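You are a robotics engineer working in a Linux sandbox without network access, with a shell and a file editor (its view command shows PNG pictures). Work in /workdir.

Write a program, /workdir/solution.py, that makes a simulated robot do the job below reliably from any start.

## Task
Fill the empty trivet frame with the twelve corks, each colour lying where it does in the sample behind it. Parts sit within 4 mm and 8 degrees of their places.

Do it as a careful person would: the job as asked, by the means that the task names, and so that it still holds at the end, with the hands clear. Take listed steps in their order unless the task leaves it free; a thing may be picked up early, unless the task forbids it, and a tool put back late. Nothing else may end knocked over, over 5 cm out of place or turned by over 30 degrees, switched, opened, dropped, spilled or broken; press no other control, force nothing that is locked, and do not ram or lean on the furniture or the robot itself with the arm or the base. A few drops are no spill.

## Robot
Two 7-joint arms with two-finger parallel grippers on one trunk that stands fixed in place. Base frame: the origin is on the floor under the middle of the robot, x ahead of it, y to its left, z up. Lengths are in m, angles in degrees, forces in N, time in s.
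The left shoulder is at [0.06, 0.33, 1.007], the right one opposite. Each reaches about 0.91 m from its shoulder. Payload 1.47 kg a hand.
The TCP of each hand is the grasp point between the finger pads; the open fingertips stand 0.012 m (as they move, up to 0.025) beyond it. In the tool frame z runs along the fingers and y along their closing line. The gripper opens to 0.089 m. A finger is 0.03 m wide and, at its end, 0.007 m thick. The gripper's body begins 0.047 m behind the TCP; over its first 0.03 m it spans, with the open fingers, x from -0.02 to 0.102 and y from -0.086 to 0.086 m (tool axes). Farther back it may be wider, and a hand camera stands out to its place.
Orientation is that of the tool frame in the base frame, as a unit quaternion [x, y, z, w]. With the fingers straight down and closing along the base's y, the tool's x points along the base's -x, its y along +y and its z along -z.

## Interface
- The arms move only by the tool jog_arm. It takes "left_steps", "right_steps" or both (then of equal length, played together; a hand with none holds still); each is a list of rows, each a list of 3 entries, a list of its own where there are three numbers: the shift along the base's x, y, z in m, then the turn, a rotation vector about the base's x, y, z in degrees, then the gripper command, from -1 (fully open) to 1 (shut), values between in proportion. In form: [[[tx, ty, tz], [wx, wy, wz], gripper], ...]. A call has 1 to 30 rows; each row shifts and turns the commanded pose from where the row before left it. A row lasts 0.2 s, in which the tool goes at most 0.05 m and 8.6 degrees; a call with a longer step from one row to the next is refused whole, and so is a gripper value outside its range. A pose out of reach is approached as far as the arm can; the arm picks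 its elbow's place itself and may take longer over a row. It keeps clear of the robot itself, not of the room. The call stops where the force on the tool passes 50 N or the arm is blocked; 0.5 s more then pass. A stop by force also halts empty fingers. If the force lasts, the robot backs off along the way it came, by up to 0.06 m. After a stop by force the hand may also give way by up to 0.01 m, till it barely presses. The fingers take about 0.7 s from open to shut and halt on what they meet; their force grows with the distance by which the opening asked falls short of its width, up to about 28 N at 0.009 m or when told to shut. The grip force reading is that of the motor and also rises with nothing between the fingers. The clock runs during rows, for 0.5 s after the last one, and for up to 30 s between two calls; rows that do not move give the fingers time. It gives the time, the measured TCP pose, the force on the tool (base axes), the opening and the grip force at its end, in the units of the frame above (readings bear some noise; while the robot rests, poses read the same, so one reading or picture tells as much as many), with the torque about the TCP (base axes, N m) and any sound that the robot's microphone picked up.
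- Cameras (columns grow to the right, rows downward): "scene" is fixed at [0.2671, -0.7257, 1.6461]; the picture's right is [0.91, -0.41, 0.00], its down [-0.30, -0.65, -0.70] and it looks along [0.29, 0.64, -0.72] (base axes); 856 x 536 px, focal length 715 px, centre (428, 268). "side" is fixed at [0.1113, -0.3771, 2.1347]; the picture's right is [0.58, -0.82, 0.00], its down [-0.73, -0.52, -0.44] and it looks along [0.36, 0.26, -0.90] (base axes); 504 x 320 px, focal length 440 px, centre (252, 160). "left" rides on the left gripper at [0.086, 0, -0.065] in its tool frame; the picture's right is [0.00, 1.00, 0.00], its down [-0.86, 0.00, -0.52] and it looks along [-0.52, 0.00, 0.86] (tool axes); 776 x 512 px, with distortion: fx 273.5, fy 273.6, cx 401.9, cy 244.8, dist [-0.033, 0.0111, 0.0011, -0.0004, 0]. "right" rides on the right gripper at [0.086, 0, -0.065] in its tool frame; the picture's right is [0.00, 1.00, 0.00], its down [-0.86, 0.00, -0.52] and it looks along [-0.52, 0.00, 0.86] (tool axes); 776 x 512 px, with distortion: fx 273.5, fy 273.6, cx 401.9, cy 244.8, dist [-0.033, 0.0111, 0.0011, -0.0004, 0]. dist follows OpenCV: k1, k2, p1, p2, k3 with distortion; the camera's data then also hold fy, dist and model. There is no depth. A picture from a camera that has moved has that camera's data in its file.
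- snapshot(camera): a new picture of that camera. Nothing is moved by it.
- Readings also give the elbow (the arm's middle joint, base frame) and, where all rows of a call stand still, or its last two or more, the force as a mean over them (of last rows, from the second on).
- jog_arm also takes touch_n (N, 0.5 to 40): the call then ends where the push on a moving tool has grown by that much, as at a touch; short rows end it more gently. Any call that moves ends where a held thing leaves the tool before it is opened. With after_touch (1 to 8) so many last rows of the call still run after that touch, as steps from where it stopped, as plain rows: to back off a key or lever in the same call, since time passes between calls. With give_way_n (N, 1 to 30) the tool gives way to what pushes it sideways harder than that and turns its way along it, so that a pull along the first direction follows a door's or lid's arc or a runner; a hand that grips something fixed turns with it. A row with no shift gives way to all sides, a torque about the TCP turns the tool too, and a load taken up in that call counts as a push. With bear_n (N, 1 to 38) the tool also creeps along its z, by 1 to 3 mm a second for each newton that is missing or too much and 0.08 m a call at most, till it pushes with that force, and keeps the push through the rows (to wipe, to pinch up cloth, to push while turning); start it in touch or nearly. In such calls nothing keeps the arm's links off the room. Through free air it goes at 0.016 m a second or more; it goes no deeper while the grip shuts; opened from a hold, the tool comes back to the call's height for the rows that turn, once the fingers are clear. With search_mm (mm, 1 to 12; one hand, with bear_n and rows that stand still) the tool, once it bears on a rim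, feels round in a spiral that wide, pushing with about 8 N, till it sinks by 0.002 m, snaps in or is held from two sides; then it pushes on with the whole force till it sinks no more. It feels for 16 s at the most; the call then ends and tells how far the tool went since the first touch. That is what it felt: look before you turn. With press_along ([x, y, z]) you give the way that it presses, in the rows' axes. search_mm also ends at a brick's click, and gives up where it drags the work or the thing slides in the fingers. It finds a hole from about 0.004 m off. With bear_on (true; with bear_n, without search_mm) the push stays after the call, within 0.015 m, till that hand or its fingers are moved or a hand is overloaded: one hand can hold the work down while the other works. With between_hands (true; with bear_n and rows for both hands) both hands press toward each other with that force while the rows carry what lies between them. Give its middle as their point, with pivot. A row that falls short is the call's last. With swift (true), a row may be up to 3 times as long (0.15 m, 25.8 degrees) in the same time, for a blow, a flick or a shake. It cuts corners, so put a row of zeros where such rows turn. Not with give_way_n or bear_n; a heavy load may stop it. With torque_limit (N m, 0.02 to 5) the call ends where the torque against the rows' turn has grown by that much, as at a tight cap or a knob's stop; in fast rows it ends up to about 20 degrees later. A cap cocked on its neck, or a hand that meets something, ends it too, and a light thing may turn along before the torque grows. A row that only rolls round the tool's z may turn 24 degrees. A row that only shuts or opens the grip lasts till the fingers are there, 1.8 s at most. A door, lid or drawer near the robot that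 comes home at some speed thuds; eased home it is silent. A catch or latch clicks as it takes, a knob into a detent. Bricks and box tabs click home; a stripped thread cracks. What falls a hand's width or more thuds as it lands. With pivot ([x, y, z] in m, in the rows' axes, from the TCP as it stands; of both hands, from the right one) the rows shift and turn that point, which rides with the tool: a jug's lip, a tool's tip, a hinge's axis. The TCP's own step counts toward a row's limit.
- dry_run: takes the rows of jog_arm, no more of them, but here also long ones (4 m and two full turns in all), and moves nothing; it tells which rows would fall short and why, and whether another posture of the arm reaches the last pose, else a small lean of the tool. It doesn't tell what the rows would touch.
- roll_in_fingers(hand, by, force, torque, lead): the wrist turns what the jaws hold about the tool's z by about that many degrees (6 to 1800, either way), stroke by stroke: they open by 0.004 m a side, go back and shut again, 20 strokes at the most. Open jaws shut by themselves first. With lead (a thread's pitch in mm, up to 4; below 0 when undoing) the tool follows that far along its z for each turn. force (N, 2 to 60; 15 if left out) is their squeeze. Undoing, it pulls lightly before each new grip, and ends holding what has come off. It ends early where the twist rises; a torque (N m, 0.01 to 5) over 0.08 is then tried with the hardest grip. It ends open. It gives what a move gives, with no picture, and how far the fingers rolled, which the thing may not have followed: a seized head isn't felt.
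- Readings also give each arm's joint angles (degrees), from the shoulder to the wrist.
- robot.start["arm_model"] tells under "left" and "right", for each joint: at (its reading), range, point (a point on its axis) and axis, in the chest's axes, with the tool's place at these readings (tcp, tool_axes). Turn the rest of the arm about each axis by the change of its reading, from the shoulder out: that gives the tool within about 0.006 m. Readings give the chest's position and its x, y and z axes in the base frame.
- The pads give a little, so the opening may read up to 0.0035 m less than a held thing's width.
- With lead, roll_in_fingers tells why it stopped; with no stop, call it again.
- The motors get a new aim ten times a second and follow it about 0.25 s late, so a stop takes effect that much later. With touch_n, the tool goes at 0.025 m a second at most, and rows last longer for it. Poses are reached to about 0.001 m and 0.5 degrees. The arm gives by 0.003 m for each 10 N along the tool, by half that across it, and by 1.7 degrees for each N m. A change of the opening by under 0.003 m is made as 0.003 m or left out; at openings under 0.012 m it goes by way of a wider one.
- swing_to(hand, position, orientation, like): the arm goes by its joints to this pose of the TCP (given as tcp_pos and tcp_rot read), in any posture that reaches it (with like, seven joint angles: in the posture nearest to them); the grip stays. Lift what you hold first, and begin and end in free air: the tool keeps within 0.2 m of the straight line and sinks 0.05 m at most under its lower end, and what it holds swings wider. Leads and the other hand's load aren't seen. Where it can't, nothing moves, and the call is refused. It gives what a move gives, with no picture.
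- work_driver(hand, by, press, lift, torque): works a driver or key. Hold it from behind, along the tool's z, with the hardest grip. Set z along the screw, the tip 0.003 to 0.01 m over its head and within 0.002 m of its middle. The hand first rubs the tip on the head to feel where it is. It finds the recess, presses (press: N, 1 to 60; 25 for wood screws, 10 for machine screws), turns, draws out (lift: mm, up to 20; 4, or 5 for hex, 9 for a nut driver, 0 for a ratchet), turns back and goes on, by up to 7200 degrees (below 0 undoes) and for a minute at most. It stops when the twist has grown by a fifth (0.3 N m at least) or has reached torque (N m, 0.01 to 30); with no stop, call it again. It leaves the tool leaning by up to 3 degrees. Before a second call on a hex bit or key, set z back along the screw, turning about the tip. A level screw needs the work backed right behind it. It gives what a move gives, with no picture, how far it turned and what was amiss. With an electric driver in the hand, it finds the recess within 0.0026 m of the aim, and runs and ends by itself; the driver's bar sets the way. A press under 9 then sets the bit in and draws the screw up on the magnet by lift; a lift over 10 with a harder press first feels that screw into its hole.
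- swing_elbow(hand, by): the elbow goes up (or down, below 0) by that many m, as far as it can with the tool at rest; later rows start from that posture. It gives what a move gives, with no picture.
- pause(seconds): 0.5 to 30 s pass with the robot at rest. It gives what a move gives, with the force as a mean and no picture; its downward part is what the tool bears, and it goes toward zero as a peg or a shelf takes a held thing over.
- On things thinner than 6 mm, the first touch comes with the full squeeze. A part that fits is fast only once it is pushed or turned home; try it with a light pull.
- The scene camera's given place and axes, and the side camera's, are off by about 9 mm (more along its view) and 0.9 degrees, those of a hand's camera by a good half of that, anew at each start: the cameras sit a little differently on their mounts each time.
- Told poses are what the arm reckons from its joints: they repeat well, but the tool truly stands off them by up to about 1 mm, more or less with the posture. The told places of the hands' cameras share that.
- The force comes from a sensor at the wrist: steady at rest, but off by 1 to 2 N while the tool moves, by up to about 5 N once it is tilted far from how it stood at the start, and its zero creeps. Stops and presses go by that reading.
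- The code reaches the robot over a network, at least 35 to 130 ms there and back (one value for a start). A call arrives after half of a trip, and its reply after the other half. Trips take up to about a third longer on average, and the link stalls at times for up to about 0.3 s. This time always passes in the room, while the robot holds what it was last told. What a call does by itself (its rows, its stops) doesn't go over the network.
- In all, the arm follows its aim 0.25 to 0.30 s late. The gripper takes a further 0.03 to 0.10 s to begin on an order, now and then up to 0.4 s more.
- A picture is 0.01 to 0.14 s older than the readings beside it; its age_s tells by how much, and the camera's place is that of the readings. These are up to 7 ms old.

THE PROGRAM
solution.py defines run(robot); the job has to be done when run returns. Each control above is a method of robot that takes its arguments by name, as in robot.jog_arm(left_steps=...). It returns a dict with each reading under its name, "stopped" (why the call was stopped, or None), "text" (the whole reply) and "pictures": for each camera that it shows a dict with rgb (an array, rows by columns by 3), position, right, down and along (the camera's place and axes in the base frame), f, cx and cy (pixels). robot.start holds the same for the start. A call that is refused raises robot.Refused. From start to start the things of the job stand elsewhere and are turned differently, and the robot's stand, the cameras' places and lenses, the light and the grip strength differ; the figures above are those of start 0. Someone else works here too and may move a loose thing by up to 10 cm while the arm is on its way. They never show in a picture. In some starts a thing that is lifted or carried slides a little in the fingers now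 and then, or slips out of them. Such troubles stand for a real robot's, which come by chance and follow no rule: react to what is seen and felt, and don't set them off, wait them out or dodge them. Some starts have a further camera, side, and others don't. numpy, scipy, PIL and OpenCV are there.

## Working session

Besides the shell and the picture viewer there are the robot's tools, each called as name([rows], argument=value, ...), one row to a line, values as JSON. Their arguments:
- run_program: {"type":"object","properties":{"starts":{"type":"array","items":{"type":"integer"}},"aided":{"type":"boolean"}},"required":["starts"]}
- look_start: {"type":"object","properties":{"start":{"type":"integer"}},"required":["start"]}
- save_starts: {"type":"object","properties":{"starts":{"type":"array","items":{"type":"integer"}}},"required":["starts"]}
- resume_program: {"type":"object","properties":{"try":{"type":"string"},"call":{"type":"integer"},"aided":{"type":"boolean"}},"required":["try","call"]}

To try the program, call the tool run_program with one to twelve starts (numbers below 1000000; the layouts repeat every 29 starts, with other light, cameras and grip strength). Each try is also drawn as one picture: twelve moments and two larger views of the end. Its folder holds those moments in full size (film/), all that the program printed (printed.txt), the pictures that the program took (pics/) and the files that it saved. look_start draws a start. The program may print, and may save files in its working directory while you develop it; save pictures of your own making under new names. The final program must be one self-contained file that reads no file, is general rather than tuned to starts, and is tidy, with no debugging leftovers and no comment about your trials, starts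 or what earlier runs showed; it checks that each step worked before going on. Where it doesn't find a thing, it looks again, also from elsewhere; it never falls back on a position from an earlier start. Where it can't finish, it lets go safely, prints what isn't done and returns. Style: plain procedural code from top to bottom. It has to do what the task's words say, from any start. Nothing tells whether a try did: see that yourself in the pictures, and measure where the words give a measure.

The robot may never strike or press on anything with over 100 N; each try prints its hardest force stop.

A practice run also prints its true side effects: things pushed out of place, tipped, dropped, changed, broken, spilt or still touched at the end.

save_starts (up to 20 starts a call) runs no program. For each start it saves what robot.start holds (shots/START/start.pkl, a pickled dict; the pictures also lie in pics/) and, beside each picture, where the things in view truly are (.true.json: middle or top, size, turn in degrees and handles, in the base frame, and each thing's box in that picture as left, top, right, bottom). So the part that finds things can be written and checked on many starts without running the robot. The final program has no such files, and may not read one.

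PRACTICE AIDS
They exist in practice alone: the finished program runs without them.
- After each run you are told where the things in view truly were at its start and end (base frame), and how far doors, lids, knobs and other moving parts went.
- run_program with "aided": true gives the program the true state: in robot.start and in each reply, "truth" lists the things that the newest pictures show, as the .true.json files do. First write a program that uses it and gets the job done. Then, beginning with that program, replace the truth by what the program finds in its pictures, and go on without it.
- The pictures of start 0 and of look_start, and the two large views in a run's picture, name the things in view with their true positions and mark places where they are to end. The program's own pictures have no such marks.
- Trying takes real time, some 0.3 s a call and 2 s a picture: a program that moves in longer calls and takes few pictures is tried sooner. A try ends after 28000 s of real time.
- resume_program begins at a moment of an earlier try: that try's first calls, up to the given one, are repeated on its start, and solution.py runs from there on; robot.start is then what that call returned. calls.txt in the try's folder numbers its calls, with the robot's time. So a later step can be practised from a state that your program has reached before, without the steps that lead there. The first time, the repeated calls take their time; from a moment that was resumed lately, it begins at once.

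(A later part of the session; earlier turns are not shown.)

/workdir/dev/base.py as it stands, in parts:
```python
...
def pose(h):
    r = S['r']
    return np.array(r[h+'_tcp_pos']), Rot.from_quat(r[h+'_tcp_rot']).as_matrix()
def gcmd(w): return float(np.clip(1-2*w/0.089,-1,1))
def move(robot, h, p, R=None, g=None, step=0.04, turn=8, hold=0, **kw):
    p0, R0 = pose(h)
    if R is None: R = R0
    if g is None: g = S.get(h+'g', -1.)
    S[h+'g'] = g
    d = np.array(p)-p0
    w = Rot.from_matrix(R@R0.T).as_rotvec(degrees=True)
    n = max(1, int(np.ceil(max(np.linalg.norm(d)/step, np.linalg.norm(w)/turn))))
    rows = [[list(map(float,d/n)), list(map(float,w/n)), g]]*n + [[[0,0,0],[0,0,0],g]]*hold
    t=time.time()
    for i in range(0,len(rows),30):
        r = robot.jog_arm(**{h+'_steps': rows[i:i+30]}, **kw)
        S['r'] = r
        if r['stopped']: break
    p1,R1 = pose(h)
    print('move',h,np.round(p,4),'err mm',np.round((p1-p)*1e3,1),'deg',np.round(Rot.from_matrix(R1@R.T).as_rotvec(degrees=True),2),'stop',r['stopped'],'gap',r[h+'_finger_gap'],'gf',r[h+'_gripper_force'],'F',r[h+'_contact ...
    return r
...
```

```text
move right [ 0.45 -0.05  1.  ] err mm [ 1.  -2.  -0.1] deg [ 0.    0.   -0.11] stop None gap 0.0888 gf 0.0 F [0.3, 0.1, -0.3] J [99.5, 1.8, -64.9, 110.6, 1.8, 68.7, -145.9] t 30.7 pics [] real 1.3
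move right [ 0.564 -0.08   0.901] err mm [-1.   2.5  1.3] deg [-0.23  0.    0.34] stop None gap 0.0888 gf 0.1 F [0.1, 0.2, -0.2] J [70.8, 31.9, -53.6, 99.0, 28.1, 63.8, -172.0] t 33.4 pics [] real 0.9
move right [ 0.614 -0.08   0.851] err mm [ 0.8 -0.9 -0.9] deg [-0.01  0.05 -0.11] stop None gap 0.0476 gf 0.2 F [0.3, -0.2, -1.3] J [48.2, 50.8, -42.2, 71.0, 34.8, 82.2, -174.4] t 34.9 pics [] real 0.5
move right [ 0.604 -0.11   0.871] err mm [-0.4  0.2  0.3] deg [ 0.12 -0.3   0.08] stop None gap 0.0636 gf 0.0 F [0.1, -0.2, -0.2] J [66.4, 42.5, -57.8, 94.2, 39.1, 65.4, -136.7] t 37.2 pics [] real 0.8
move right [ 0.624 -0.11   0.861] err mm [-0.5  0.   0.2] deg [-0.24  0.08 -0.16] stop None gap 0.0476 gf 0.0 F [-0.2, 0.1, -0.4] J [65.1, 50.9, -62.5, 87.9, 46.8, 70.6, -94.8] t 39.6 pics [] real 0.9
move right [ 0.624 -0.08   0.841] err mm [0.6 0.5 0.4] deg [ 0.24 -0.27  0.11] stop None gap 0.0476 gf 0.1 F [-0.6, 0.2, -1.3] J [56.2, 44.5, -51.8, 95.1, 66.8, 66.5, -110.7] t 41.5 pics [] real 0.7
move right [ 0.634 -0.08   0.881] err mm [-0.6 -0.4  0.5] deg [ 0.55 -0.08  0.26] stop None gap 0.0888 gf 0.1 F [-0.8, 0.1, 1.1] J [82.8, 51.4, -71.3, 103.0, 56.8, 47.6, -53.2] t 44.0 pics [] real 0.8
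move right [ 0.614 -0.08   0.901] err mm [ 0.4 -0.2 -0.2] deg [-0.06  0.29 -0.25] stop None gap 0.0476 gf 0.1 F [-0.9, 0.1, 1.6] J [92.8, 56.0, -80.6, 109.3, 64.1, 47.3, -10.8] t 46.3 pics [] real 0.8
move right [ 0.5883 -0.3505  0.896 ] err mm [-0.4  0.5  0.2] deg [0.24 0.08 0.32] stop None gap 0.0888 gf 0.0 F [0.0, 0.0, -0.2] J [56.9, 35.3, -70.1, 107.6, 37.2, 64.5, -117.7] t 49.4 pics [] real 1.2
move right [ 0.5463 -0.3205  0.836 ] err mm [-0.5 -0.8 -0.2] deg [-0.24 -0.08 -0.32] stop None gap 0.064 gf 0.1 F [-0.5, 0.0, -0.5] J [65.8, 34.7, -70.0, 121.0, 41.3, 53.6, -117.4] t 50.5 pics [] real 0.4
move right [ 0.45 -0.3   1.  ] err mm [0.5 1.4 0.6] deg [ 0.   -0.46  0.34] stop None gap 0.064 gf 0.1 F [-0.2, 0.0, -0.4] J [69.7, -31.6, -54.2, 127.2, -26.5, 73.8, -152.8] t 53.9 pics [] real 1.3

start 16: the program ran to its end; ended at 50 s after 44 calls; force stops 0; side effects: none; picture: runs/005_start16/film.png
truly, at the start (base frame, m): trivet frame middle [0.635, 0.058, 0.771], turned -93.0 degrees; wine-stained cork middle [0.558, -0.16, 0.776], turned -90.0 degrees; pale cork middle [0.525, 0.362, 0.776], turned -77.0 degrees; dark cork middle [0.642, -0.16, 0.776], turned -90.0 degrees; dark cork middle [0.553, 0.241, 0.776], turned -77.0 degrees; pale cork middle [0.635, 0.26, 0.776], turned -77.0 degrees; wine-stained cork middle [0.607, 0.381, 0.776], turned -77.0 degrees; pale cork middle [0.558, -0.222, 0.776], turned -90.0 degrees; dark cork middle [0.558, -0.098, 0.776], turned -90.0 degrees; wine-stained cork middle [0.539, 0.302, 0.776], turned -77.0 degrees; wine-stained cork middle [0.642, -0.222, 0.776], turned -90.0 degrees; dark cork middle [0.621, 0.321, 0.776], turned -77.0 degrees; pale cork middle [0.642, -0.098, 0.776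], turned -90.0 degrees; cork tray middle [0.58, 0.311, 0.766], turned -77.0 degrees
truly, at the end (base frame, m): trivet frame middle [0.635, 0.058, 0.771], turned -93.0 degrees; wine-stained cork middle [0.558, -0.16, 0.776], turned -90.0 degrees; pale cork middle [0.525, 0.362, 0.776], turned -77.0 degrees; dark cork middle [0.642, -0.16, 0.776], turned -90.0 degrees; dark cork middle [0.553, 0.241, 0.776], turned -77.0 degrees; pale cork middle [0.635, 0.26, 0.776], turned -77.0 degrees; wine-stained cork middle [0.607, 0.381, 0.776], turned -77.0 degrees; pale cork middle [0.558, -0.222, 0.776], turned -90.0 degrees; dark cork middle [0.558, -0.098, 0.776], turned -90.0 degrees; wine-stained cork middle [0.539, 0.302, 0.776], turned -77.0 degrees; wine-stained cork middle [0.642, -0.222, 0.776], turned -90.0 degrees; dark cork middle [0.621, 0.321, 0.776], turned -77.0 degrees; pale cork middle [0.642, -0.098, 0.776], turned -90.0 degrees; cork tray middle [0.58, 0.311, 0.766], turned -77.0 degrees; cork tray middle [0.6, -0.16, 0.766], turned -90.0 degrees; dip dish middle [0.77, -0.26, 0.78], turned -90.0 degrees
truly, parts that move: middle table drawer slides from 0 (shut) to 330 (open) mm: 0 at the start, 0 to 0 on the way, 0 at the end
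0.1] J [73.4, -34.4, -56.9, 126.6, -29.1, 75.7, -150.5] t 25.0 pics [] real 1.4
move left [0.4 0.4 1. ] err mm [-0.4 -1.1 -0.5] deg [0.34 0.11 0.11] stop None gap 0.0641 gf 0.0 F [0.0, -0.5, 0.3] J [58.8, -48.7, -52.4, 133.1, -37.0, 83.5, -156.7] t 26.4 pics [] real 1.2
move right [ 0.45 -0.05  1.  ] err mm [ 0.2 -1.2  1.1] deg [ 0.   -0.11  0.  ] stop None gap 0.0889 gf 0.1 F [-0.1, 0.2, 0.1] J [-72.5, -59.8, 72.8, 105.7, 56.2, 96.2, 175.2] t 29.5 pics [] real 1.2
move right [0.555 0.058 0.901] err mm [-49.9 -50.5  45. ] deg [-0.11  0.46  0.23] stop None gap 0.0889 gf 0.1 F [-0.2, -0.3, 0.1] J [-92.5, -88.0, 64.0, 90.8, 87.2, 116.4, 175.3] t 30.9 pics [] real 0.6
move right [0.605 0.058 0.851] err mm [-92.8 -46.3  86.4] deg [-2.24 -7.84  0.69] stop None gap 0.0479 gf 0.2 F [-0.5, -0.1, 0.1] J [-94.6, -90.0, 63.1, 89.1, 90.4, 117.8, 175.5] t 32.6 pics [] real 0.7
move right [0.595 0.028 0.871] err mm [-82.7 -16.4  66. ] deg [ 0.36  0.87 45.92] stop None gap 0.0641 gf 0.1 F [-0.1, 0.2, 0.1] J [-94.6, -90.0, 63.2, 89.0, 90.4, 117.7, 175.5] t 33.4 pics [] real 0.3
move right [0.615 0.028 0.861] err mm [-102.7  -16.4   76.1] deg [ 0.72  0.72 90.91] stop None gap 0.0479 gf 0.0 F [-0.4, 0.2, 0.0] J [-94.6, -90.0, 63.2, 89.0, 90.4, 117.7, 175.5] t 34.3 pics [] real 0.3
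move right [0.615 0.058 0.841] err mm [-102.7  -46.4   96.1] deg [-18.77 -19.09  89.45] stop None gap 0.0479 gf 0.0 F [-0.3, 0.0, 0.1] J [-94.6, -90.0, 63.2, 89.0, 90.4, 117.7, 175.5] t 35.1 pics [] real 0.4
move right [0.625 0.058 0.881] err mm [-112.7  -46.4   56. ] deg [-22.6   10.03 134.43] stop None gap 0.0889 gf 0.1 F [-0.5, 0.0, 0.1] J [-94.6, -90.0, 63.2, 89.0, 90.4, 117.7, 175.5] t 36.6 pics [] real 0.5
move right [0.605 0.058 0.901] err mm [-0.1 -0.4 -0.9] deg [-0.19  0.04  0.31] stop None gap 0.0479 gf 0.1 F [-0.3, -0.2, 0.7] J [-90.5, -98.4, 69.1, 90.0, 97.9, 85.7, 2.2] t 42.2 pics [] real 1.9
move right [ 0.6   -0.19   0.896] err mm [-0.3  0.7  0.5] deg [0.24 0.08 0.16] stop None gap 0.0889 gf 0.0 F [0.0, 0.0, -0.3] J [-111.2, -89.9, 70.2, 95.9, 87.9, 109.9, -117.6] t 45.3 pics [] real 1.1
move right [ 0.558 -0.16   0.836] err mm [-0.5 -0.4  0.1] deg [-0.41 -0.24 -0.16] stop None gap 0.0637 gf 0.0 F [-0.4, -0.2, 0.1] J [-99.7, -96.9, 74.5, 107.6, 91.8, 106.5, -115.9] t 46.5 pics [] real 0.4
move right [ 0.45 -0.3   1.  ] err mm [-0.1 -0.4  0.3] deg [-0.23  0.11 -0.23] stop None gap 0.0637 gf 0.0 F [-0.3, -0.4, 0.2] J [4.1, -16.1, 0.3, 128.0, -0.1, 68.3, -175.4] t 49.8 pics [] real 1.1

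start 17: the program ran to its end; ended at 51 s after 44 calls; force stops 0; side effects: none; picture: runs/005_start17/film.png
truly, at the start (base frame, m): trivet frame middle [0.537, -0.093, 0.771], turned -88.0 degrees; wine-stained cork middle [0.43, -0.314, 0.776], turned -95.0 degrees; pale cork middle [0.44, 0.243, 0.776], turned -88.0 degrees; dark cork middle [0.514, -0.321, 0.776], turned -95.0 degrees; dark cork middle [0.444, 0.119, 0.776], turned -88.0 degrees; pale cork middle [0.528, 0.122, 0.776], turned -88.0 degrees; wine-stained cork middle [0.524, 0.246, 0.776], turned -88.0 degrees; pale cork middle [0.425, -0.375, 0.776], turned -95.0 degrees; dark cork middle [0.436, -0.252, 0.776], turned -95.0 degrees; wine-stained cork middle [0.442, 0.181, 0.776], turned -88.0 degrees; wine-stained cork middle [0.508, -0.383, 0.776], turned -95.0 degrees; dark cork middle [0.526, 0.184, 0.776], turned -88.0 degrees; pale cork middle [0.52, -0.259, 0.776], turned -95.0 degrees; cork tray middle [0.472, -0.317, 0.766], turned -95.0 degrees; cork tray middle [0.484, 0.182, 0.766], turned -88.0 degrees; screw cap middle [0.812, -0.23, 1.126], turned 90.0 degrees
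truly, at the end (base frame, m): trivet frame middle [0.537, -0.093, 0.771], turned -88.0 degrees; wine-stained cork middle [0.43, -0.314, 0.776], turned -95.0 degrees; pale cork middle [0.44, 0.243, 0.776], turned -88.0 degrees; dark cork middle [0.514, -0.321, 0.776], turned -95.0 degrees; dark cork middle [0.444, 0.119, 0.776], turned -88.0 degrees; pale cork middle [0.528, 0.122, 0.776], turned -88.0 degrees; wine-stained cork middle [0.524, 0.246, 0.776], turned -88.0 degrees; pale cork middle [0.425, -0.375, 0.776], turned -95.0 degrees; dark cork middle [0.436, -0.252, 0.776], turned -95.0 degrees; wine-stained cork middle [0.442, 0.181, 0.776], turned -88.0 degrees; wine-stained cork middle [0.508, -0.383, 0.776], turned -95.0 degrees; dark cork middle [0.526, 0.184, 0.776], turned -88.0 degrees; pale cork middle [0.52, -0.259, 0.776], turned -95.0 degrees; cork tray middle [0.472, -0.317, 0.766], turned -95.0 degrees; dip dish middle [0.67, -0.41, 0.78], turned -90.0 degrees; cork tray middle [0.484, 0.182, 0.766], turned -88.0 degrees
truly, parts that move: middle table drawer slides from 0 (shut) to 330 (open) mm: 0 at the start, 0 to 0 on the way, 0 at the end
.1 F [-0.1, 0.3, -0.1] J [72.5, -33.2, -56.2, 126.8, -28.0, 74.9, -151.2] t 25.3 pics [] real 1.0
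move left [0.4 0.4 1. ] err mm [ 0.  -0.5  0.2] deg [ 0.   -0.23 -0.11] stop None gap 0.064 gf 0.0 F [-0.1, -0.1, -0.2] J [57.8, -48.1, -52.0, 133.1, -36.3, 82.8, -157.8] t 26.5 pics [] real 1.3
move right [ 0.45 -0.05  1.  ] err mm [0.4 0.5 0.1] deg [-0.23  0.   -0.11] stop None gap 0.0888 gf 0.0 F [0.5, 0.0, 0.1] J [99.8, 2.5, -65.1, 110.1, 2.3, 68.9, -145.9] t 28.9 pics [] real 1.1
move right [ 0.457 -0.093  0.901] err mm [-0.6 -1.3 -0.2] deg [ 0.34 -0.11  0.  ] stop None gap 0.0888 gf 0.0 F [-0.2, 0.0, -0.1] J [97.3, 7.2, -68.0, 125.1, 8.8, 52.2, -156.0] t 30.6 pics [] real 0.6
move right [ 0.507 -0.093  0.851] err mm [0.2 0.9 0.3] deg [0.01 0.05 0.11] stop None gap 0.0484 gf 0.1 F [0.3, 0.0, -0.2] J [69.2, 33.0, -51.3, 104.1, 31.4, 69.7, -175.0] t 32.1 pics [] real 0.5
move right [ 0.497 -0.123  0.871] err mm [-0.2  0.1 -0.5] deg [0.28 0.38 0.08] stop None gap 0.0644 gf 0.1 F [0.1, 0.2, 0.1] J [91.0, 26.5, -71.0, 120.4, 31.5, 55.1, -132.5] t 34.4 pics [] real 0.7
move right [ 0.517 -0.123  0.861] err mm [0.2 0.6 0.2] deg [-0.4   0.24 -0.08] stop None gap 0.0484 gf 0.1 F [0.0, 0.2, 0.0] J [88.7, 37.3, -72.9, 115.5, 41.6, 59.9, -94.2] t 36.6 pics [] real 0.7
move right [ 0.517 -0.093  0.841] err mm [ 0.1 -0.9  0.4] deg [-0.17 -0.33  0.01] stop None gap 0.0484 gf 0.1 F [-0.2, 0.3, 0.1] J [76.4, 28.0, -61.3, 121.6, 63.7, 55.2, -114.1] t 38.5 pics [] real 0.6
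move right [ 0.527 -0.093  0.881] err mm [ 0.  -0.1  0.7] deg [ 0.26 -0.2   0.05] stop None gap 0.0883 gf 0.1 F [0.1, -0.1, -0.1] J [108.1, 44.0, -83.5, 126.3, 55.4, 40.6, -52.1] t 41.0 pics [] real 0.8
move right [ 0.507 -0.093  0.901] err mm [ 0.5  0.4 -0.6] deg [ 0.02  0.18 -0.11] stop None gap 0.0484 gf 0.0 F [0.0, -0.1, 0.1] J [117.8, 52.6, -91.9, 131.1, 63.8, 43.1, -10.3] t 43.3 pics [] real 0.9
move right [ 0.4722 -0.3473  0.896 ] err mm [ 0.5  0.3 -0.3] deg [ 0.41 -0.08  0.16] stop None gap 0.0883 gf 0.0 F [0.0, 0.4, -0.1] J [102.8, 18.1, -107.8, 134.6, 22.1, 53.1, -109.8] t 46.4 pics [] real 1.2
move right [ 0.4302 -0.3173  0.836 ] err mm [-0.1 -0.6  0.5] deg [-0.41  0.24  0.16] stop None gap 0.0644 gf 0.2 F [0.0, -0.1, 0.2] J [108.6, 20.3, -105.3, 146.3, 28.7, 43.3, -109.6] t 47.5 pics [] real 0.4
move right [ 0.45 -0.3   1.  ] err mm [-1.   0.4 -3.5] deg [-0.34  0.11 -2.06] stop None gap 0.0644 gf 0.1 F [-0.2, 0.3, -0.3] J [175.7, 16.3, -171.9, 128.6, 2.1, 67.7, -175.2] t 50.6 pics [] real 1.3
```

```bash
cd /workdir; cat > dev/show.py <<'E'
import sys,cv2,numpy as np,pickle
# show.py out cols scale run:name ...
out,cols,sc=sys.argv[1],int(sys.argv[2]),float(sys.argv[3])
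ims=[];C={}
for f in sys.argv[4:]:
    r,n=f.split(':')
    if r not in C: C[r]={l['name']:l for l in pickle.load(open(f'runs/{r}/log.pkl','rb'))}
    im=cv2.resize(C[r][n]['pic']['rgb'][...,::-1],(int(776*sc),int(512*sc)),interpolation=cv2.INTER_AREA if sc<1 else cv2.INTER_CUBIC)
    cv2.putText(im,f,(5,20),0,0.6,(0,255,255),2); ims.append(im)
while len(ims)%cols: ims.append(np.zeros_like(ims[0]))
cv2.imwrite(out,np.vstack([np.hstack(ims[i:i+cols]) for i in range(0,len(ims),cols)]))
E
python3 dev/show.py dev/a.png 3 0.8 005_start1:left_over 005_start5:right_3 005_start8:left_4 005_start10:right_5 005_start12:left_6 005_start14:left_6 005_start15:right_4 005_start15:left_tray 005_start16:left_3 005_start17:right_cork 005_start5:left_cork 005_start12:right_tray
```

```text
(no output)
```

View /workdir/dev/a.png

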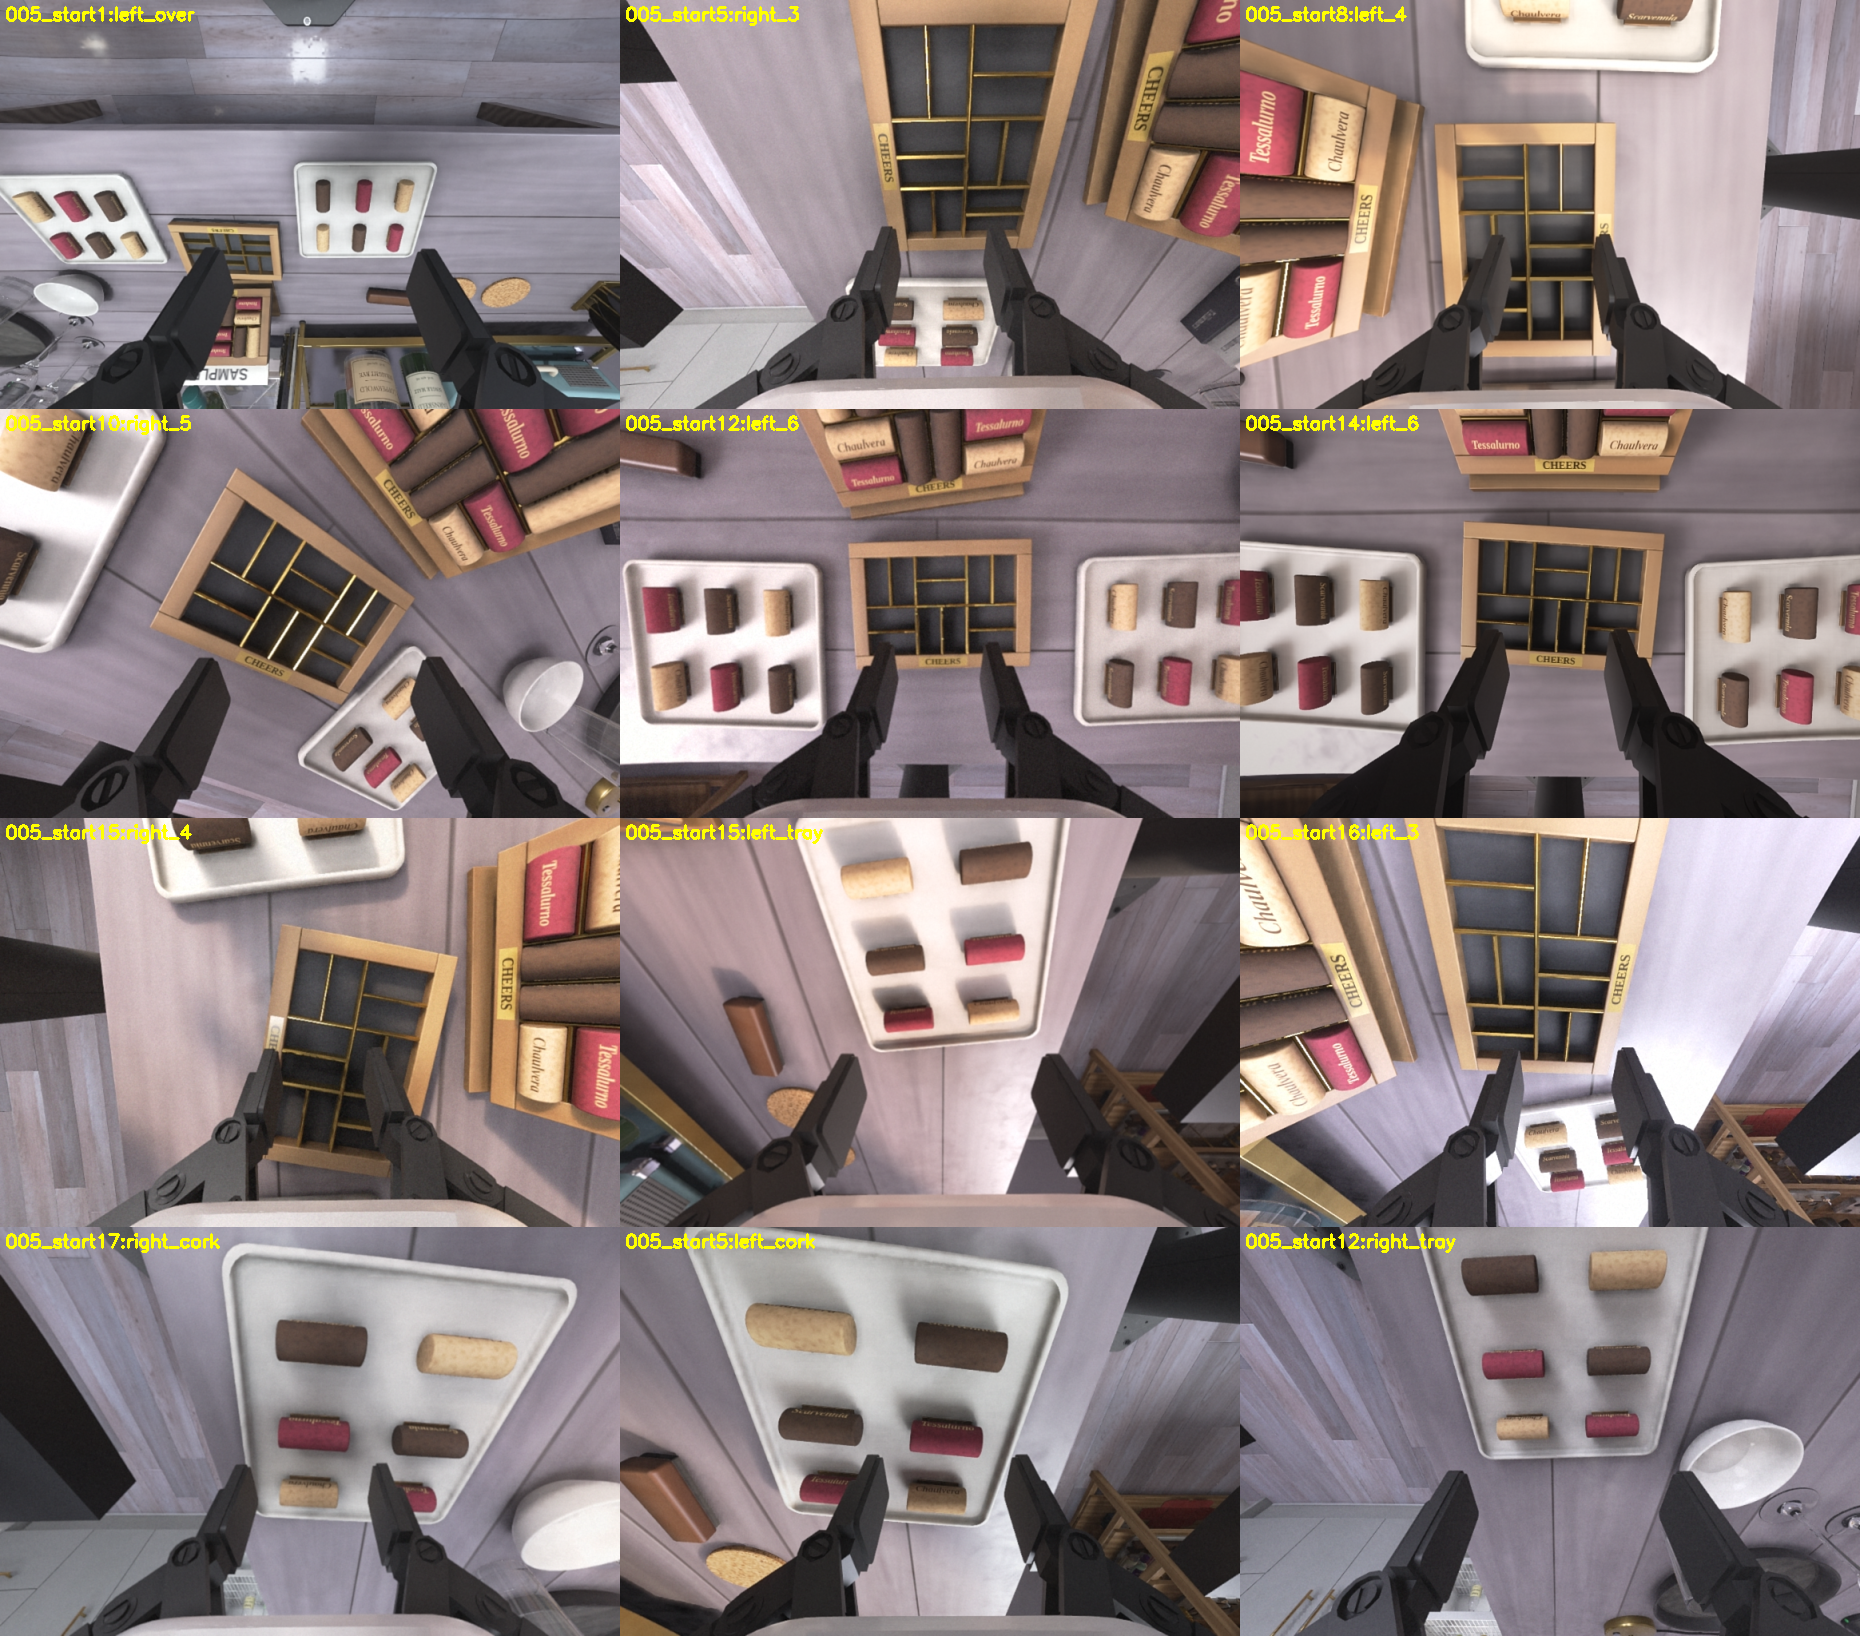

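```bash
cd /workdir; python3 -c "
import cv2,pickle,numpy as np
def g(r,n): return {l['name']:l for l in pickle.load(open(f'runs/{r}/log.pkl','rb'))}[n]['pic']['rgb'][...,::-1]
o=[]
for r,n in [('005_start12','left_6'),('005_start15','left_tray'),('005_start16','left_tray')]:
    a=g(r,n)[275:400,210:590]; a=(255*(a/255)**.6).astype('uint8'); o.append(cv2.resize(a,None,fx=4,fy=4,interpolation=cv2.INTER_CUBIC))
cv2.imwrite('dev/a.png',np.vstack(o))
"
```

```text
(no output)
```

View /workdir/dev/a.png

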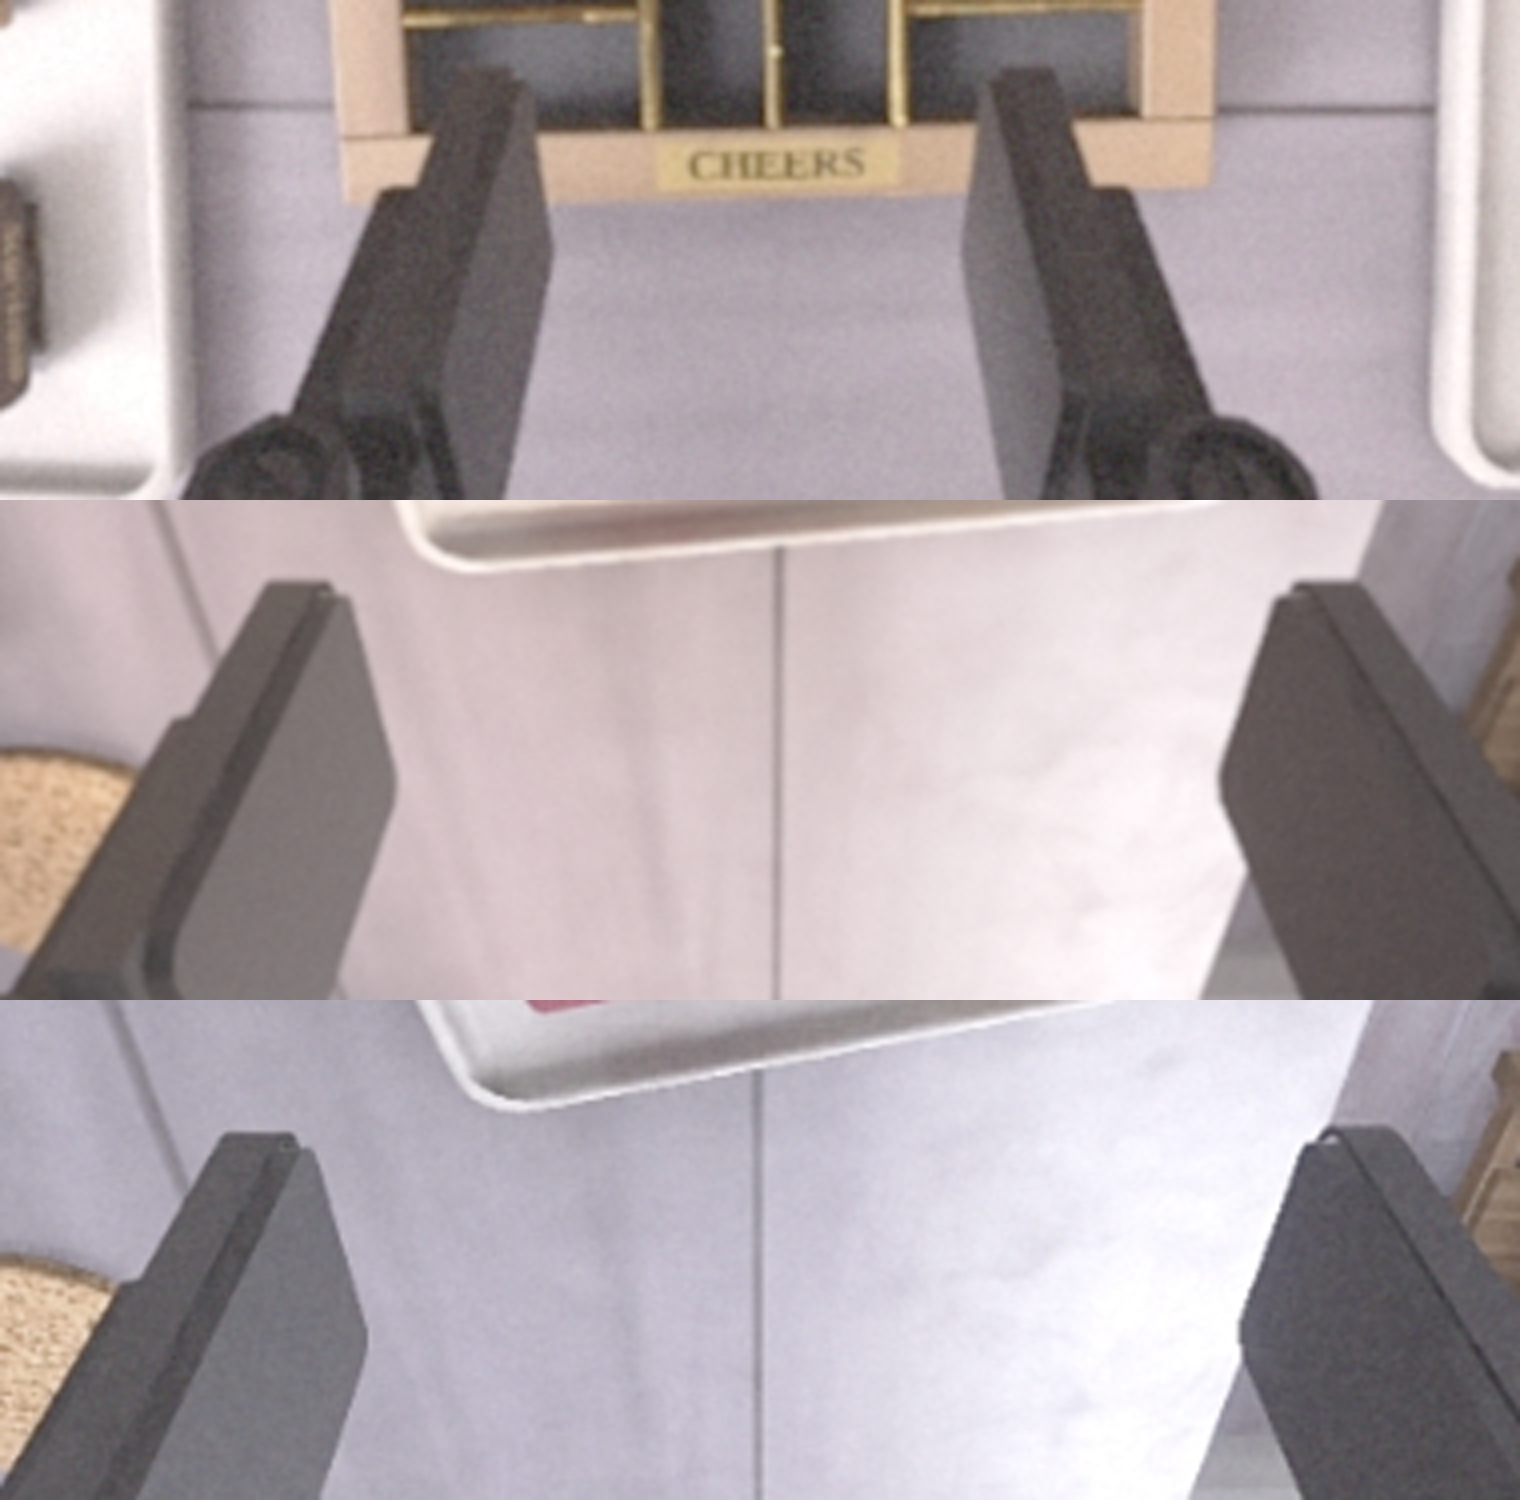

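```bash
cd /workdir; cat > dev/data.py <<'E'
import pickle,glob,numpy as np,re
def load(run): return pickle.load(open(f'/workdir/runs/{run}/log.pkl','rb'))
RUNS=['005_start%d'%s for s in (0,1,5,8,10,12,14,15,16,17)]
def thing(L,name):
    for l in L:
        for t in l['truth'] or []:
            if t['name']==name: return t
E
cat > dev/stats.py <<'E'
import sys; sys.path.insert(0,'dev')
from data import *
import cv2
from scipy.spatial.transform import Rotation as Rot
def proj(p,X):
    R=np.array([p['right'],p['down'],p['along']]); c=(X-p['position'])@R.T
    return c[:,:2]/c[:,2:]*p['f']+[p['cx'],p['cy']]
acc={}
for r in RUNS:
    L=load(r); fr=thing(L,'trivet frame'); c=np.array(fr['centre'])
    for l in L:
        if not l['name'].endswith(('tray','cork','_6')): continue
        p=l['pic']; im=cv2.medianBlur(p['rgb'],5).astype(float)
        def add(k,X):
            u=proj(p,np.array([X]))[0]
            if 10<u[0]<766 and 10<u[1]<280: acc.setdefault(k,[]).append(im[int(u[1]),int(u[0])])
        for t in l['truth']:
            if t['name'].endswith(' cork'):
                add(t['name'],t['centre']); add('tray',np.array(t['centre'])+[0,.031*np.sign(c[1]-t['centre'][1]),-.012])
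        if l['name'].endswith('_6'):
            for y in(-.084,.084): add('wood',c+[0,y,.011])
            for y in(-.12,.12): add('table',c+[.1,y,-.011])
            add('floor',c+[.026,.039,0])
        else:
            t=np.array([t['centre'] for t in l['truth'] if t['name'].endswith(' cork') and (t['centre'][1]>c[1])==l['name'].startswith('left')]).mean(0)
            for dx in(-.12,.12): add('table',t+[dx,0,-.016])
np.set_printoptions(precision=3,suppress=True)
for k,v in acc.items():
    v=np.array(v); s=v.sum(1)+30; q=[1,10,50,90,99]
    print(k,len(v),'\n  R-B',np.percentile((v[:,0]-v[:,2])/s,q),'G-B',np.percentile((v[:,1]-v[:,2])/s,q),'R-G',np.percentile((v[:,0]-v[:,1])/s,q),'L',np.percentile(v.mean(1),q).round())
E
python3 dev/stats.py
```

```text
dark cork 118 
  R-B [0.012 0.077 0.103 0.138 0.156] G-B [0.001 0.017 0.029 0.045 0.053] R-G [0.011 0.057 0.075 0.092 0.104] L [ 52.  60.  77. 101. 197.]
tray 279 
  R-B [-0.017 -0.004  0.02   0.043  0.123] G-B [-0.015 -0.01   0.003  0.015  0.058] R-G [-0.005  0.002  0.017  0.032  0.08 ] L [ 76. 127. 181. 224. 247.]
pale cork 98 
  R-B [0.04  0.087 0.131 0.158 0.173] G-B [0.033 0.047 0.068 0.079 0.082] R-G [0.001 0.033 0.061 0.084 0.105] L [ 97. 128. 177. 211. 244.]
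wine-stained cork 80 
  R-B [0.005 0.164 0.191 0.225 0.254] G-B [-0.06  -0.057 -0.043 -0.028  0.038] R-G [0.005 0.213 0.238 0.258 0.274] L [ 53.  59.  93. 129. 168.]
wood 40 
  R-B [0.003 0.103 0.131 0.161 0.178] G-B [-0.016  0.044  0.063  0.074  0.088] R-G [0.019 0.052 0.072 0.087 0.097] L [ 89. 124. 155. 176. 191.]
table 120 
  R-B [-0.032 -0.02   0.003  0.04   0.176] G-B [-0.04  -0.035 -0.023 -0.005  0.084] R-G [0.005 0.011 0.026 0.046 0.093] L [ 99. 116. 148. 182. 205.]
floor 20 
  R-B [-0.04  -0.029 -0.009  0.005  0.013] G-B [-0.033 -0.024 -0.014 -0.007 -0.001] R-G [-0.01  -0.004  0.005  0.014  0.014] L [48. 56. 67. 85. 88.]
```

```bash
cd /workdir; cat > dev/geo2.py <<'E'
# offline: learn finger edge geometry and frame dimensions jointly over starts
import sys; sys.path.insert(0,'dev')
from data import *
import cv2
from scipy.spatial.transform import Rotation as Rot
from scipy.ndimage import map_coordinates
from scipy.optimize import least_squares
np.set_printoptions(precision=2,suppress=True,linewidth=200)
def camera(pic,m):
    told=np.array([pic['right'],pic['down'],pic['along']])
    return dict(pic,axes=Rot.from_rotvec(m[:3]).as_matrix()@told,position=pic['position']+m[3:]@told)
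def project(cam,X):
    c=(X-cam['position'])@cam['axes'].T
    x,y=c[...,0]/c[...,2],c[...,1]/c[...,2]; k1,k2,p1,p2,k3=cam['dist']; r=x*x+y*y; g=1+r*(k1+r*(k2+r*k3))
    return np.stack([(x*g+2*p1*x*y+p2*(r+2*x*x))*cam['f']+cam['cx'],(y*g+2*p2*x*y+p1*(r+2*y*y))*cam['fy']+cam['cy']],-1)
def edges(F,cam,P,T,O,reach):
    uv=project(cam,P); t=project(cam,P+T*1e-4)-uv; t/=np.linalg.norm(t,axis=1)[:,None]
    n=np.c_[-t[:,1],t[:,0]]; n*=np.sign(((project(cam,P+O*1e-4)-uv)*n).sum(1))[:,None]
    s=np.arange(-reach-1.5,reach+1.51,.5)
    q=uv[:,None,None]+s[None,:,None,None]*n[:,None,None]+np.array([-1.5,0,1.5])[None,None,:,None]*t[:,None,None]
    v=map_coordinates(F,[q[...,1],q[...,0]],order=1,mode='nearest').mean(2)
    g=v[:,:-4]-v[:,4:]; s=s[2:-2]
    k=np.argmax(g[:,1:-1],1)+1; i=np.arange(len(P)); a,b,c=g[i,k-1],g[i,k],g[i,k+1]
    off=s[k]+.5*np.clip(.5*(a-c)/np.minimum(a-2*b+c,-1e-6),-1,1)
    return uv+n*off[:,None],n,b
def tool_of(pic):
    A=np.array([pic['right'],pic['down'],pic['along']]); sn,cs=.5165,.8563
    M=np.array([[0,1,0],[-cs,0,-sn],[-sn,0,cs]]); R=A.T@M
    return pic['position']-R@[.086,0,-.065],R
TIP={48:.0225,64:.0200,89:.012}
def finger(G,gap):
    t1,w1,thin,thick,w2,dy,T48,T64,T89=G; g=gap/2+dy; T={48:T48,64:T64,89:T89}[min(TIP,key=lambda k:abs(k-gap*1e3))]
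    P=[];Tn=[];O=[]
    for s in(-1,1):
        for a,b,o,n in [((-.010,g,T-t1),(.010,g,T-t1),(0,-1,0),12),((-w1,g,T-.028),(-w1,g,T-.007),(0,-1,0),12),((w2,g+thin,T-.012),(w2,g+thin,T-.003),(0,1,0),8),((w2,g+thick,T-.034),(w2,g+thick,T-.020),(0,1,0),10),((w2,g+.0032,T),(w2,g+.0052,T),(0,0,1),4)]:
            a,b,o=[np.array(v)*[1,s,1] for v in(a,b,o)]
            P.append(np.linspace(a,b,n)); Tn.append(np.tile((b-a)/np.linalg.norm(b-a),(n,1))); O.append(np.tile(o,(n,1)))
    return np.vstack(P),np.vstack(Tn),np.vstack(O)
def frame(D,eye):
    A,B,a,b,e,d=D; P=[];T=[];O=[];K=[]
    for ax,half,inner,ln,li in((0,B,b,A,a),(1,A,a,B,b)):
        for s in(-1,1):
            o=np.eye(3)[ax]*s; t=np.eye(3)[1-ax]; u=np.linspace(-1,1,40 if ax==0 else 28)[:,None]
            side=eye@o>half
            P.append(o*half+u*t*(ln-.004)+[0,0,-e*side]); O.append(np.tile([0,0,-1.] if side else o,(len(u),1))); T.append(np.tile(t,(len(u),1))); K+=[int(side)]*len(u)
            side=eye@o<inner
            P.append(o*inner+u*t*(li-.004)+[0,0,-d*side]); O.append(np.tile([0,0,-1.] if side else -o,(len(u),1))); T.append(np.tile(t,(len(u),1))); K+=[2+int(side)]*len(u)
    return np.vstack(P),np.vstack(T),np.vstack(O),np.array(K)
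def rz(a): return Rot.from_euler('z',a).as_matrix()
G0=np.array([.0015,.014,.007,.011,.015,0,.0225,.020,.012]); D0=np.array([.091,.065,.07675,.05075,.0105,.010])
groups=[]
for r in RUNS:
    L=load(r); fr=thing(L,'trivet frame')
    for h in('left','right'):
        V=[]
        for l in L:
            if l['name'].startswith(h) and l['name'][-1] in'0123456' or l['name'] in(h+'_tray',h+'_cork'):
                p=l['pic']; im=cv2.GaussianBlur(p['rgb'].astype('float32'),(0,0),.7)
                tp,tR=tool_of(p); tp=np.array(l['read'][h+'_tcp_pos'])
                V.append(dict(pic=p,warm=im[...,0]-im[...,2],dark=-im.mean(2),tp=tp,tR=tR,gap=l['read'][h+'_finger_gap'],fr=l['name'][-1] in '0123456',name=l['name']))
        groups.append(dict(name=r+h,V=V,x=np.r_[np.zeros(6),np.array(fr['centre'])+[0,0,.011],np.radians(fr['yaw']+90)],truth=np.r_[np.array(fr['centre'])+[0,0,.011],np.radians(fr['yaw']+90)]))
def observe(g,G,D,rf,rr):
    for v in g['V']:
        cam=camera(v['pic'],g['x'][:6]); P,T,O=finger(G,v['gap'])
        uv,n,b=edges(v['dark'],cam,P@v['tR'].T+v['tp'],T@v['tR'].T,O@v['tR'].T,rf); v['fo']=(uv,n,b>20)
        if v['fr']:
            R=rz(g['x'][9]); v['eye']=(cam['position']-g['x'][6:9])@R; P,T,O,K=frame(D,v['eye'])
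            uv,n,b=edges(v['warm'],cam,P@R.T+g['x'][6:9],T@R.T,O@R.T,rr)
            ok=(b>12)&(uv>4).all(1)&(uv<[772,380]).all(1)&~((uv[:,1]>280)&(abs(abs(uv[:,0]-400)-v['gap']*1350-20)<50))
            v['ro']=(uv,n,ok,K)
def resid(g,x,G,D,split=False):
    a=[];b=[]
    for v in g['V']:
        cam=camera(v['pic'],x[:6]); P,_,_=finger(G,v['gap']); uv,n,ok=v['fo']
        a.append((((project(cam,P@v['tR'].T+v['tp'])-uv)*n).sum(1)*ok))
        if v['fr']:
            P=frame(D,v['eye'])[0]; uv,n,ok,K=v['ro']
            b.append((((project(cam,P@rz(x[9]).T+x[6:9])-uv)*n).sum(1)*ok))
    return (a,b) if split else np.concatenate(a+b)
G,D=G0.copy(),D0.copy()
for g in groups:
    for rf,rr,sc in((16,14,4),(10,8,2),(5,4,1),(3,3,.7)):
        observe(g,G,D,rf,rr)
        g['x']=least_squares(lambda x:resid(g,x,G,D),g['x'],loss='cauchy',f_scale=sc,x_scale=1e-3,max_nfev=15).x
for it in range(7):
    H=np.zeros((15,15)); gr=np.zeros(15); keep=[]
    for g in groups:
        observe(g,G,D,3,3); z=np.r_[g['x'],G,D]; f=lambda z:resid(g,z[:10],z[10:19],z[19:]); r=f(z)
        J=np.array([(f(z+np.eye(25)[k]*1e-6)-r)/1e-6 for k in range(25)]).T; w=1/(1+(r/.7)**2)
        N=J.T@(J*w[:,None]); b=J.T@(w*r); I=np.linalg.inv(N[:10,:10])
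        H+=N[10:,10:]-N[10:,:10]@I@N[:10,10:]; gr+=b[10:]-N[10:,:10]@I@b[:10]; keep.append((I,N[:10,10:],b[:10]))
    pr=np.ones(15)*1e5; d=-np.linalg.solve(H+np.diag(pr),gr+pr*(np.r_[G,D]-np.r_[G0,D0]))
    G+=d[:9];D+=d[9:]
    for g,(I,N,b) in zip(groups,keep): g['x']=g['x']-I@(b+N@d)
    print(it,G*1e3,D*1e3)
for g in groups:
    a,b=resid(g,g['x'],G,D,True); a=np.concatenate(a);b=np.concatenate(b)
    print(g['name'],'rot deg',np.degrees(g['x'][:3]),'mm',g['x'][3:6]*1e3,'frame-truth',(g['x'][6:9]-g['truth'][:3])*1e3,'%.2f'%np.degrees(g['x'][9]-g['truth'][3]),'med res %.2f %.2f'%(np.median(abs(a[a!=0])),np.median(abs(b[b!=0]))))
pickle.dump({g['name']:g['x'] for g in groups},open('dev/cal.pkl','wb'))
E
time python3 dev/geo2.py
```

```text
0 [ 1.86 14.62  7.84 11.19 13.69  0.14 23.75 21.06 12.95] [90.82 64.91 76.66 50.68 10.58 10.11]
1 [ 1.82 14.82  8.09 11.16 13.34  0.19 24.04 21.3  13.15] [90.76 64.88 76.64 50.65 10.54 10.13]
2 [ 1.88 14.9   8.28 11.16 13.11  0.21 24.27 21.5  13.33] [90.74 64.86 76.63 50.63 10.53 10.13]
3 [ 2.01 14.95  8.43 11.2  12.9   0.23 24.49 21.71 13.52] [90.73 64.86 76.63 50.63 10.52 10.13]
4 [ 2.19 14.99  8.59 11.26 12.67  0.25 24.76 21.95 13.75] [90.73 64.86 76.64 50.62 10.52 10.13]
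5 [ 2.41 15.03  8.75 11.35 12.41  0.27 25.06 22.23 14.01] [90.73 64.85 76.64 50.62 10.52 10.13]
6 [ 2.67 15.06  8.92 11.46 12.13  0.28 25.38 22.53 14.29] [90.73 64.85 76.64 50.62 10.52 10.13]
005_start0left rot deg [-0.55  0.2   0.11] mm [ 4.07 -1.63 -5.06] frame-truth [-0.11 -0.34 -0.6 ] 0.41 med res 0.78 0.24
005_start0right rot deg [ 0.4  -0.23  0.12] mm [ 1.6  -0.25 10.14] frame-truth [ 0.31 -0.23 -0.58] 0.37 med res 0.61 0.27
005_start1left rot deg [-0.13  0.19  0.36] mm [ 1.26 -1.21  2.82] frame-truth [ 0.43  1.79 -0.31] 0.22 med res 0.95 0.27
005_start1right rot deg [ 0.14 -0.19  0.62] mm [ 1.44 -0.31 -2.36] frame-truth [-0.36  0.57 -0.26] 0.37 med res 0.65 0.23
005_start5left rot deg [ 0.16 -0.22  0.06] mm [-3.4   1.78  0.53] frame-truth [ 1.27  0.63 -0.26] 0.10 med res 0.75 0.14
005_start5right rot deg [ 0.07 -0.26 -0.96] mm [-0.49  0.9  -3.87] frame-truth [-0.32  0.96 -0.07] -0.02 med res 0.64 0.24
005_start8left rot deg [-0.21 -0.46 -0.21] mm [ 4.92 -3.35 -6.21] frame-truth [0.22 1.06 0.07] 0.15 med res 1.18 0.26
005_start8right rot deg [ 1.34 -0.81  0.41] mm [-0.4  -0.79  2.46] frame-truth [-1.72  2.09  3.12] 0.14 med res 0.50 0.14
005_start10left rot deg [ 0.58 -0.25  0.13] mm [-1.32  0.75 -3.15] frame-truth [ 0.3   0.6  -0.07] 0.07 med res 0.90 0.25
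005_start10right rot deg [ 0.51 -0.03 -0.3 ] mm [ 0.7  -1.25  8.59] frame-truth [-0.07  0.35 -0.28] 0.09 med res 0.61 0.29
005_start12left rot deg [-0.48 -0.13 -0.  ] mm [ 0.79 -1.58 -4.69] frame-truth [-1.14  0.4  -0.55] -0.47 med res 0.64 0.19
005_start12right rot deg [ 0.31  0.03 -0.04] mm [-3.45  1.05  9.14] frame-truth [-0.31 -0.22 -0.63] -0.65 med res 0.59 0.19
005_start14left rot deg [-0.56  0.26 -0.16] mm [ 2.95 10.62 13.52] frame-truth [-0.86  1.37 -0.64] 0.24 med res 0.83 0.19
005_start14right rot deg [ 0.7  -0.12  0.18] mm [-1.57 -0.77  5.91] frame-truth [-1.76  1.64  3.53] 0.36 med res 0.46 0.14
005_start15left rot deg [ 0.28 -0.12  0.04] mm [-3.96  2.47 -1.78] frame-truth [ 0.48  1.3  -0.25] -0.55 med res 0.90 0.34
005_start15right rot deg [ 0.32  0.01 -0.62] mm [-0.27 -2.28 -5.43] frame-truth [ 0.06  0.2  -0.59] -0.62 med res 0.52 0.20
005_start16left rot deg [ 0.26 -0.55 -0.06] mm [-4.23 -0.06  4.44] frame-truth [ 0.79 -0.83 -0.2 ] -0.44 med res 0.83 0.27
005_start16right rot deg [ 0.04 -0.15  0.42] mm [ 2.27 -2.91  1.87] frame-truth [ 0.67 -0.59 -0.15] -0.35 med res 0.36 0.19
005_start17left rot deg [ 0.17 -0.13 -0.26] mm [  2.61  -0.86 -10.42] frame-truth [-0.82  0.91 -0.89] -0.50 med res 0.74 0.33
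005_start17right rot deg [ 0.44 -0.13 -0.6 ] mm [ 5.29 -4.24 -5.67] frame-truth [-0.52  0.15 -0.45] -0.50 med res 0.48 0.21
real	0m46.972s
user	1m28.598s
sys	0m0.553s
```

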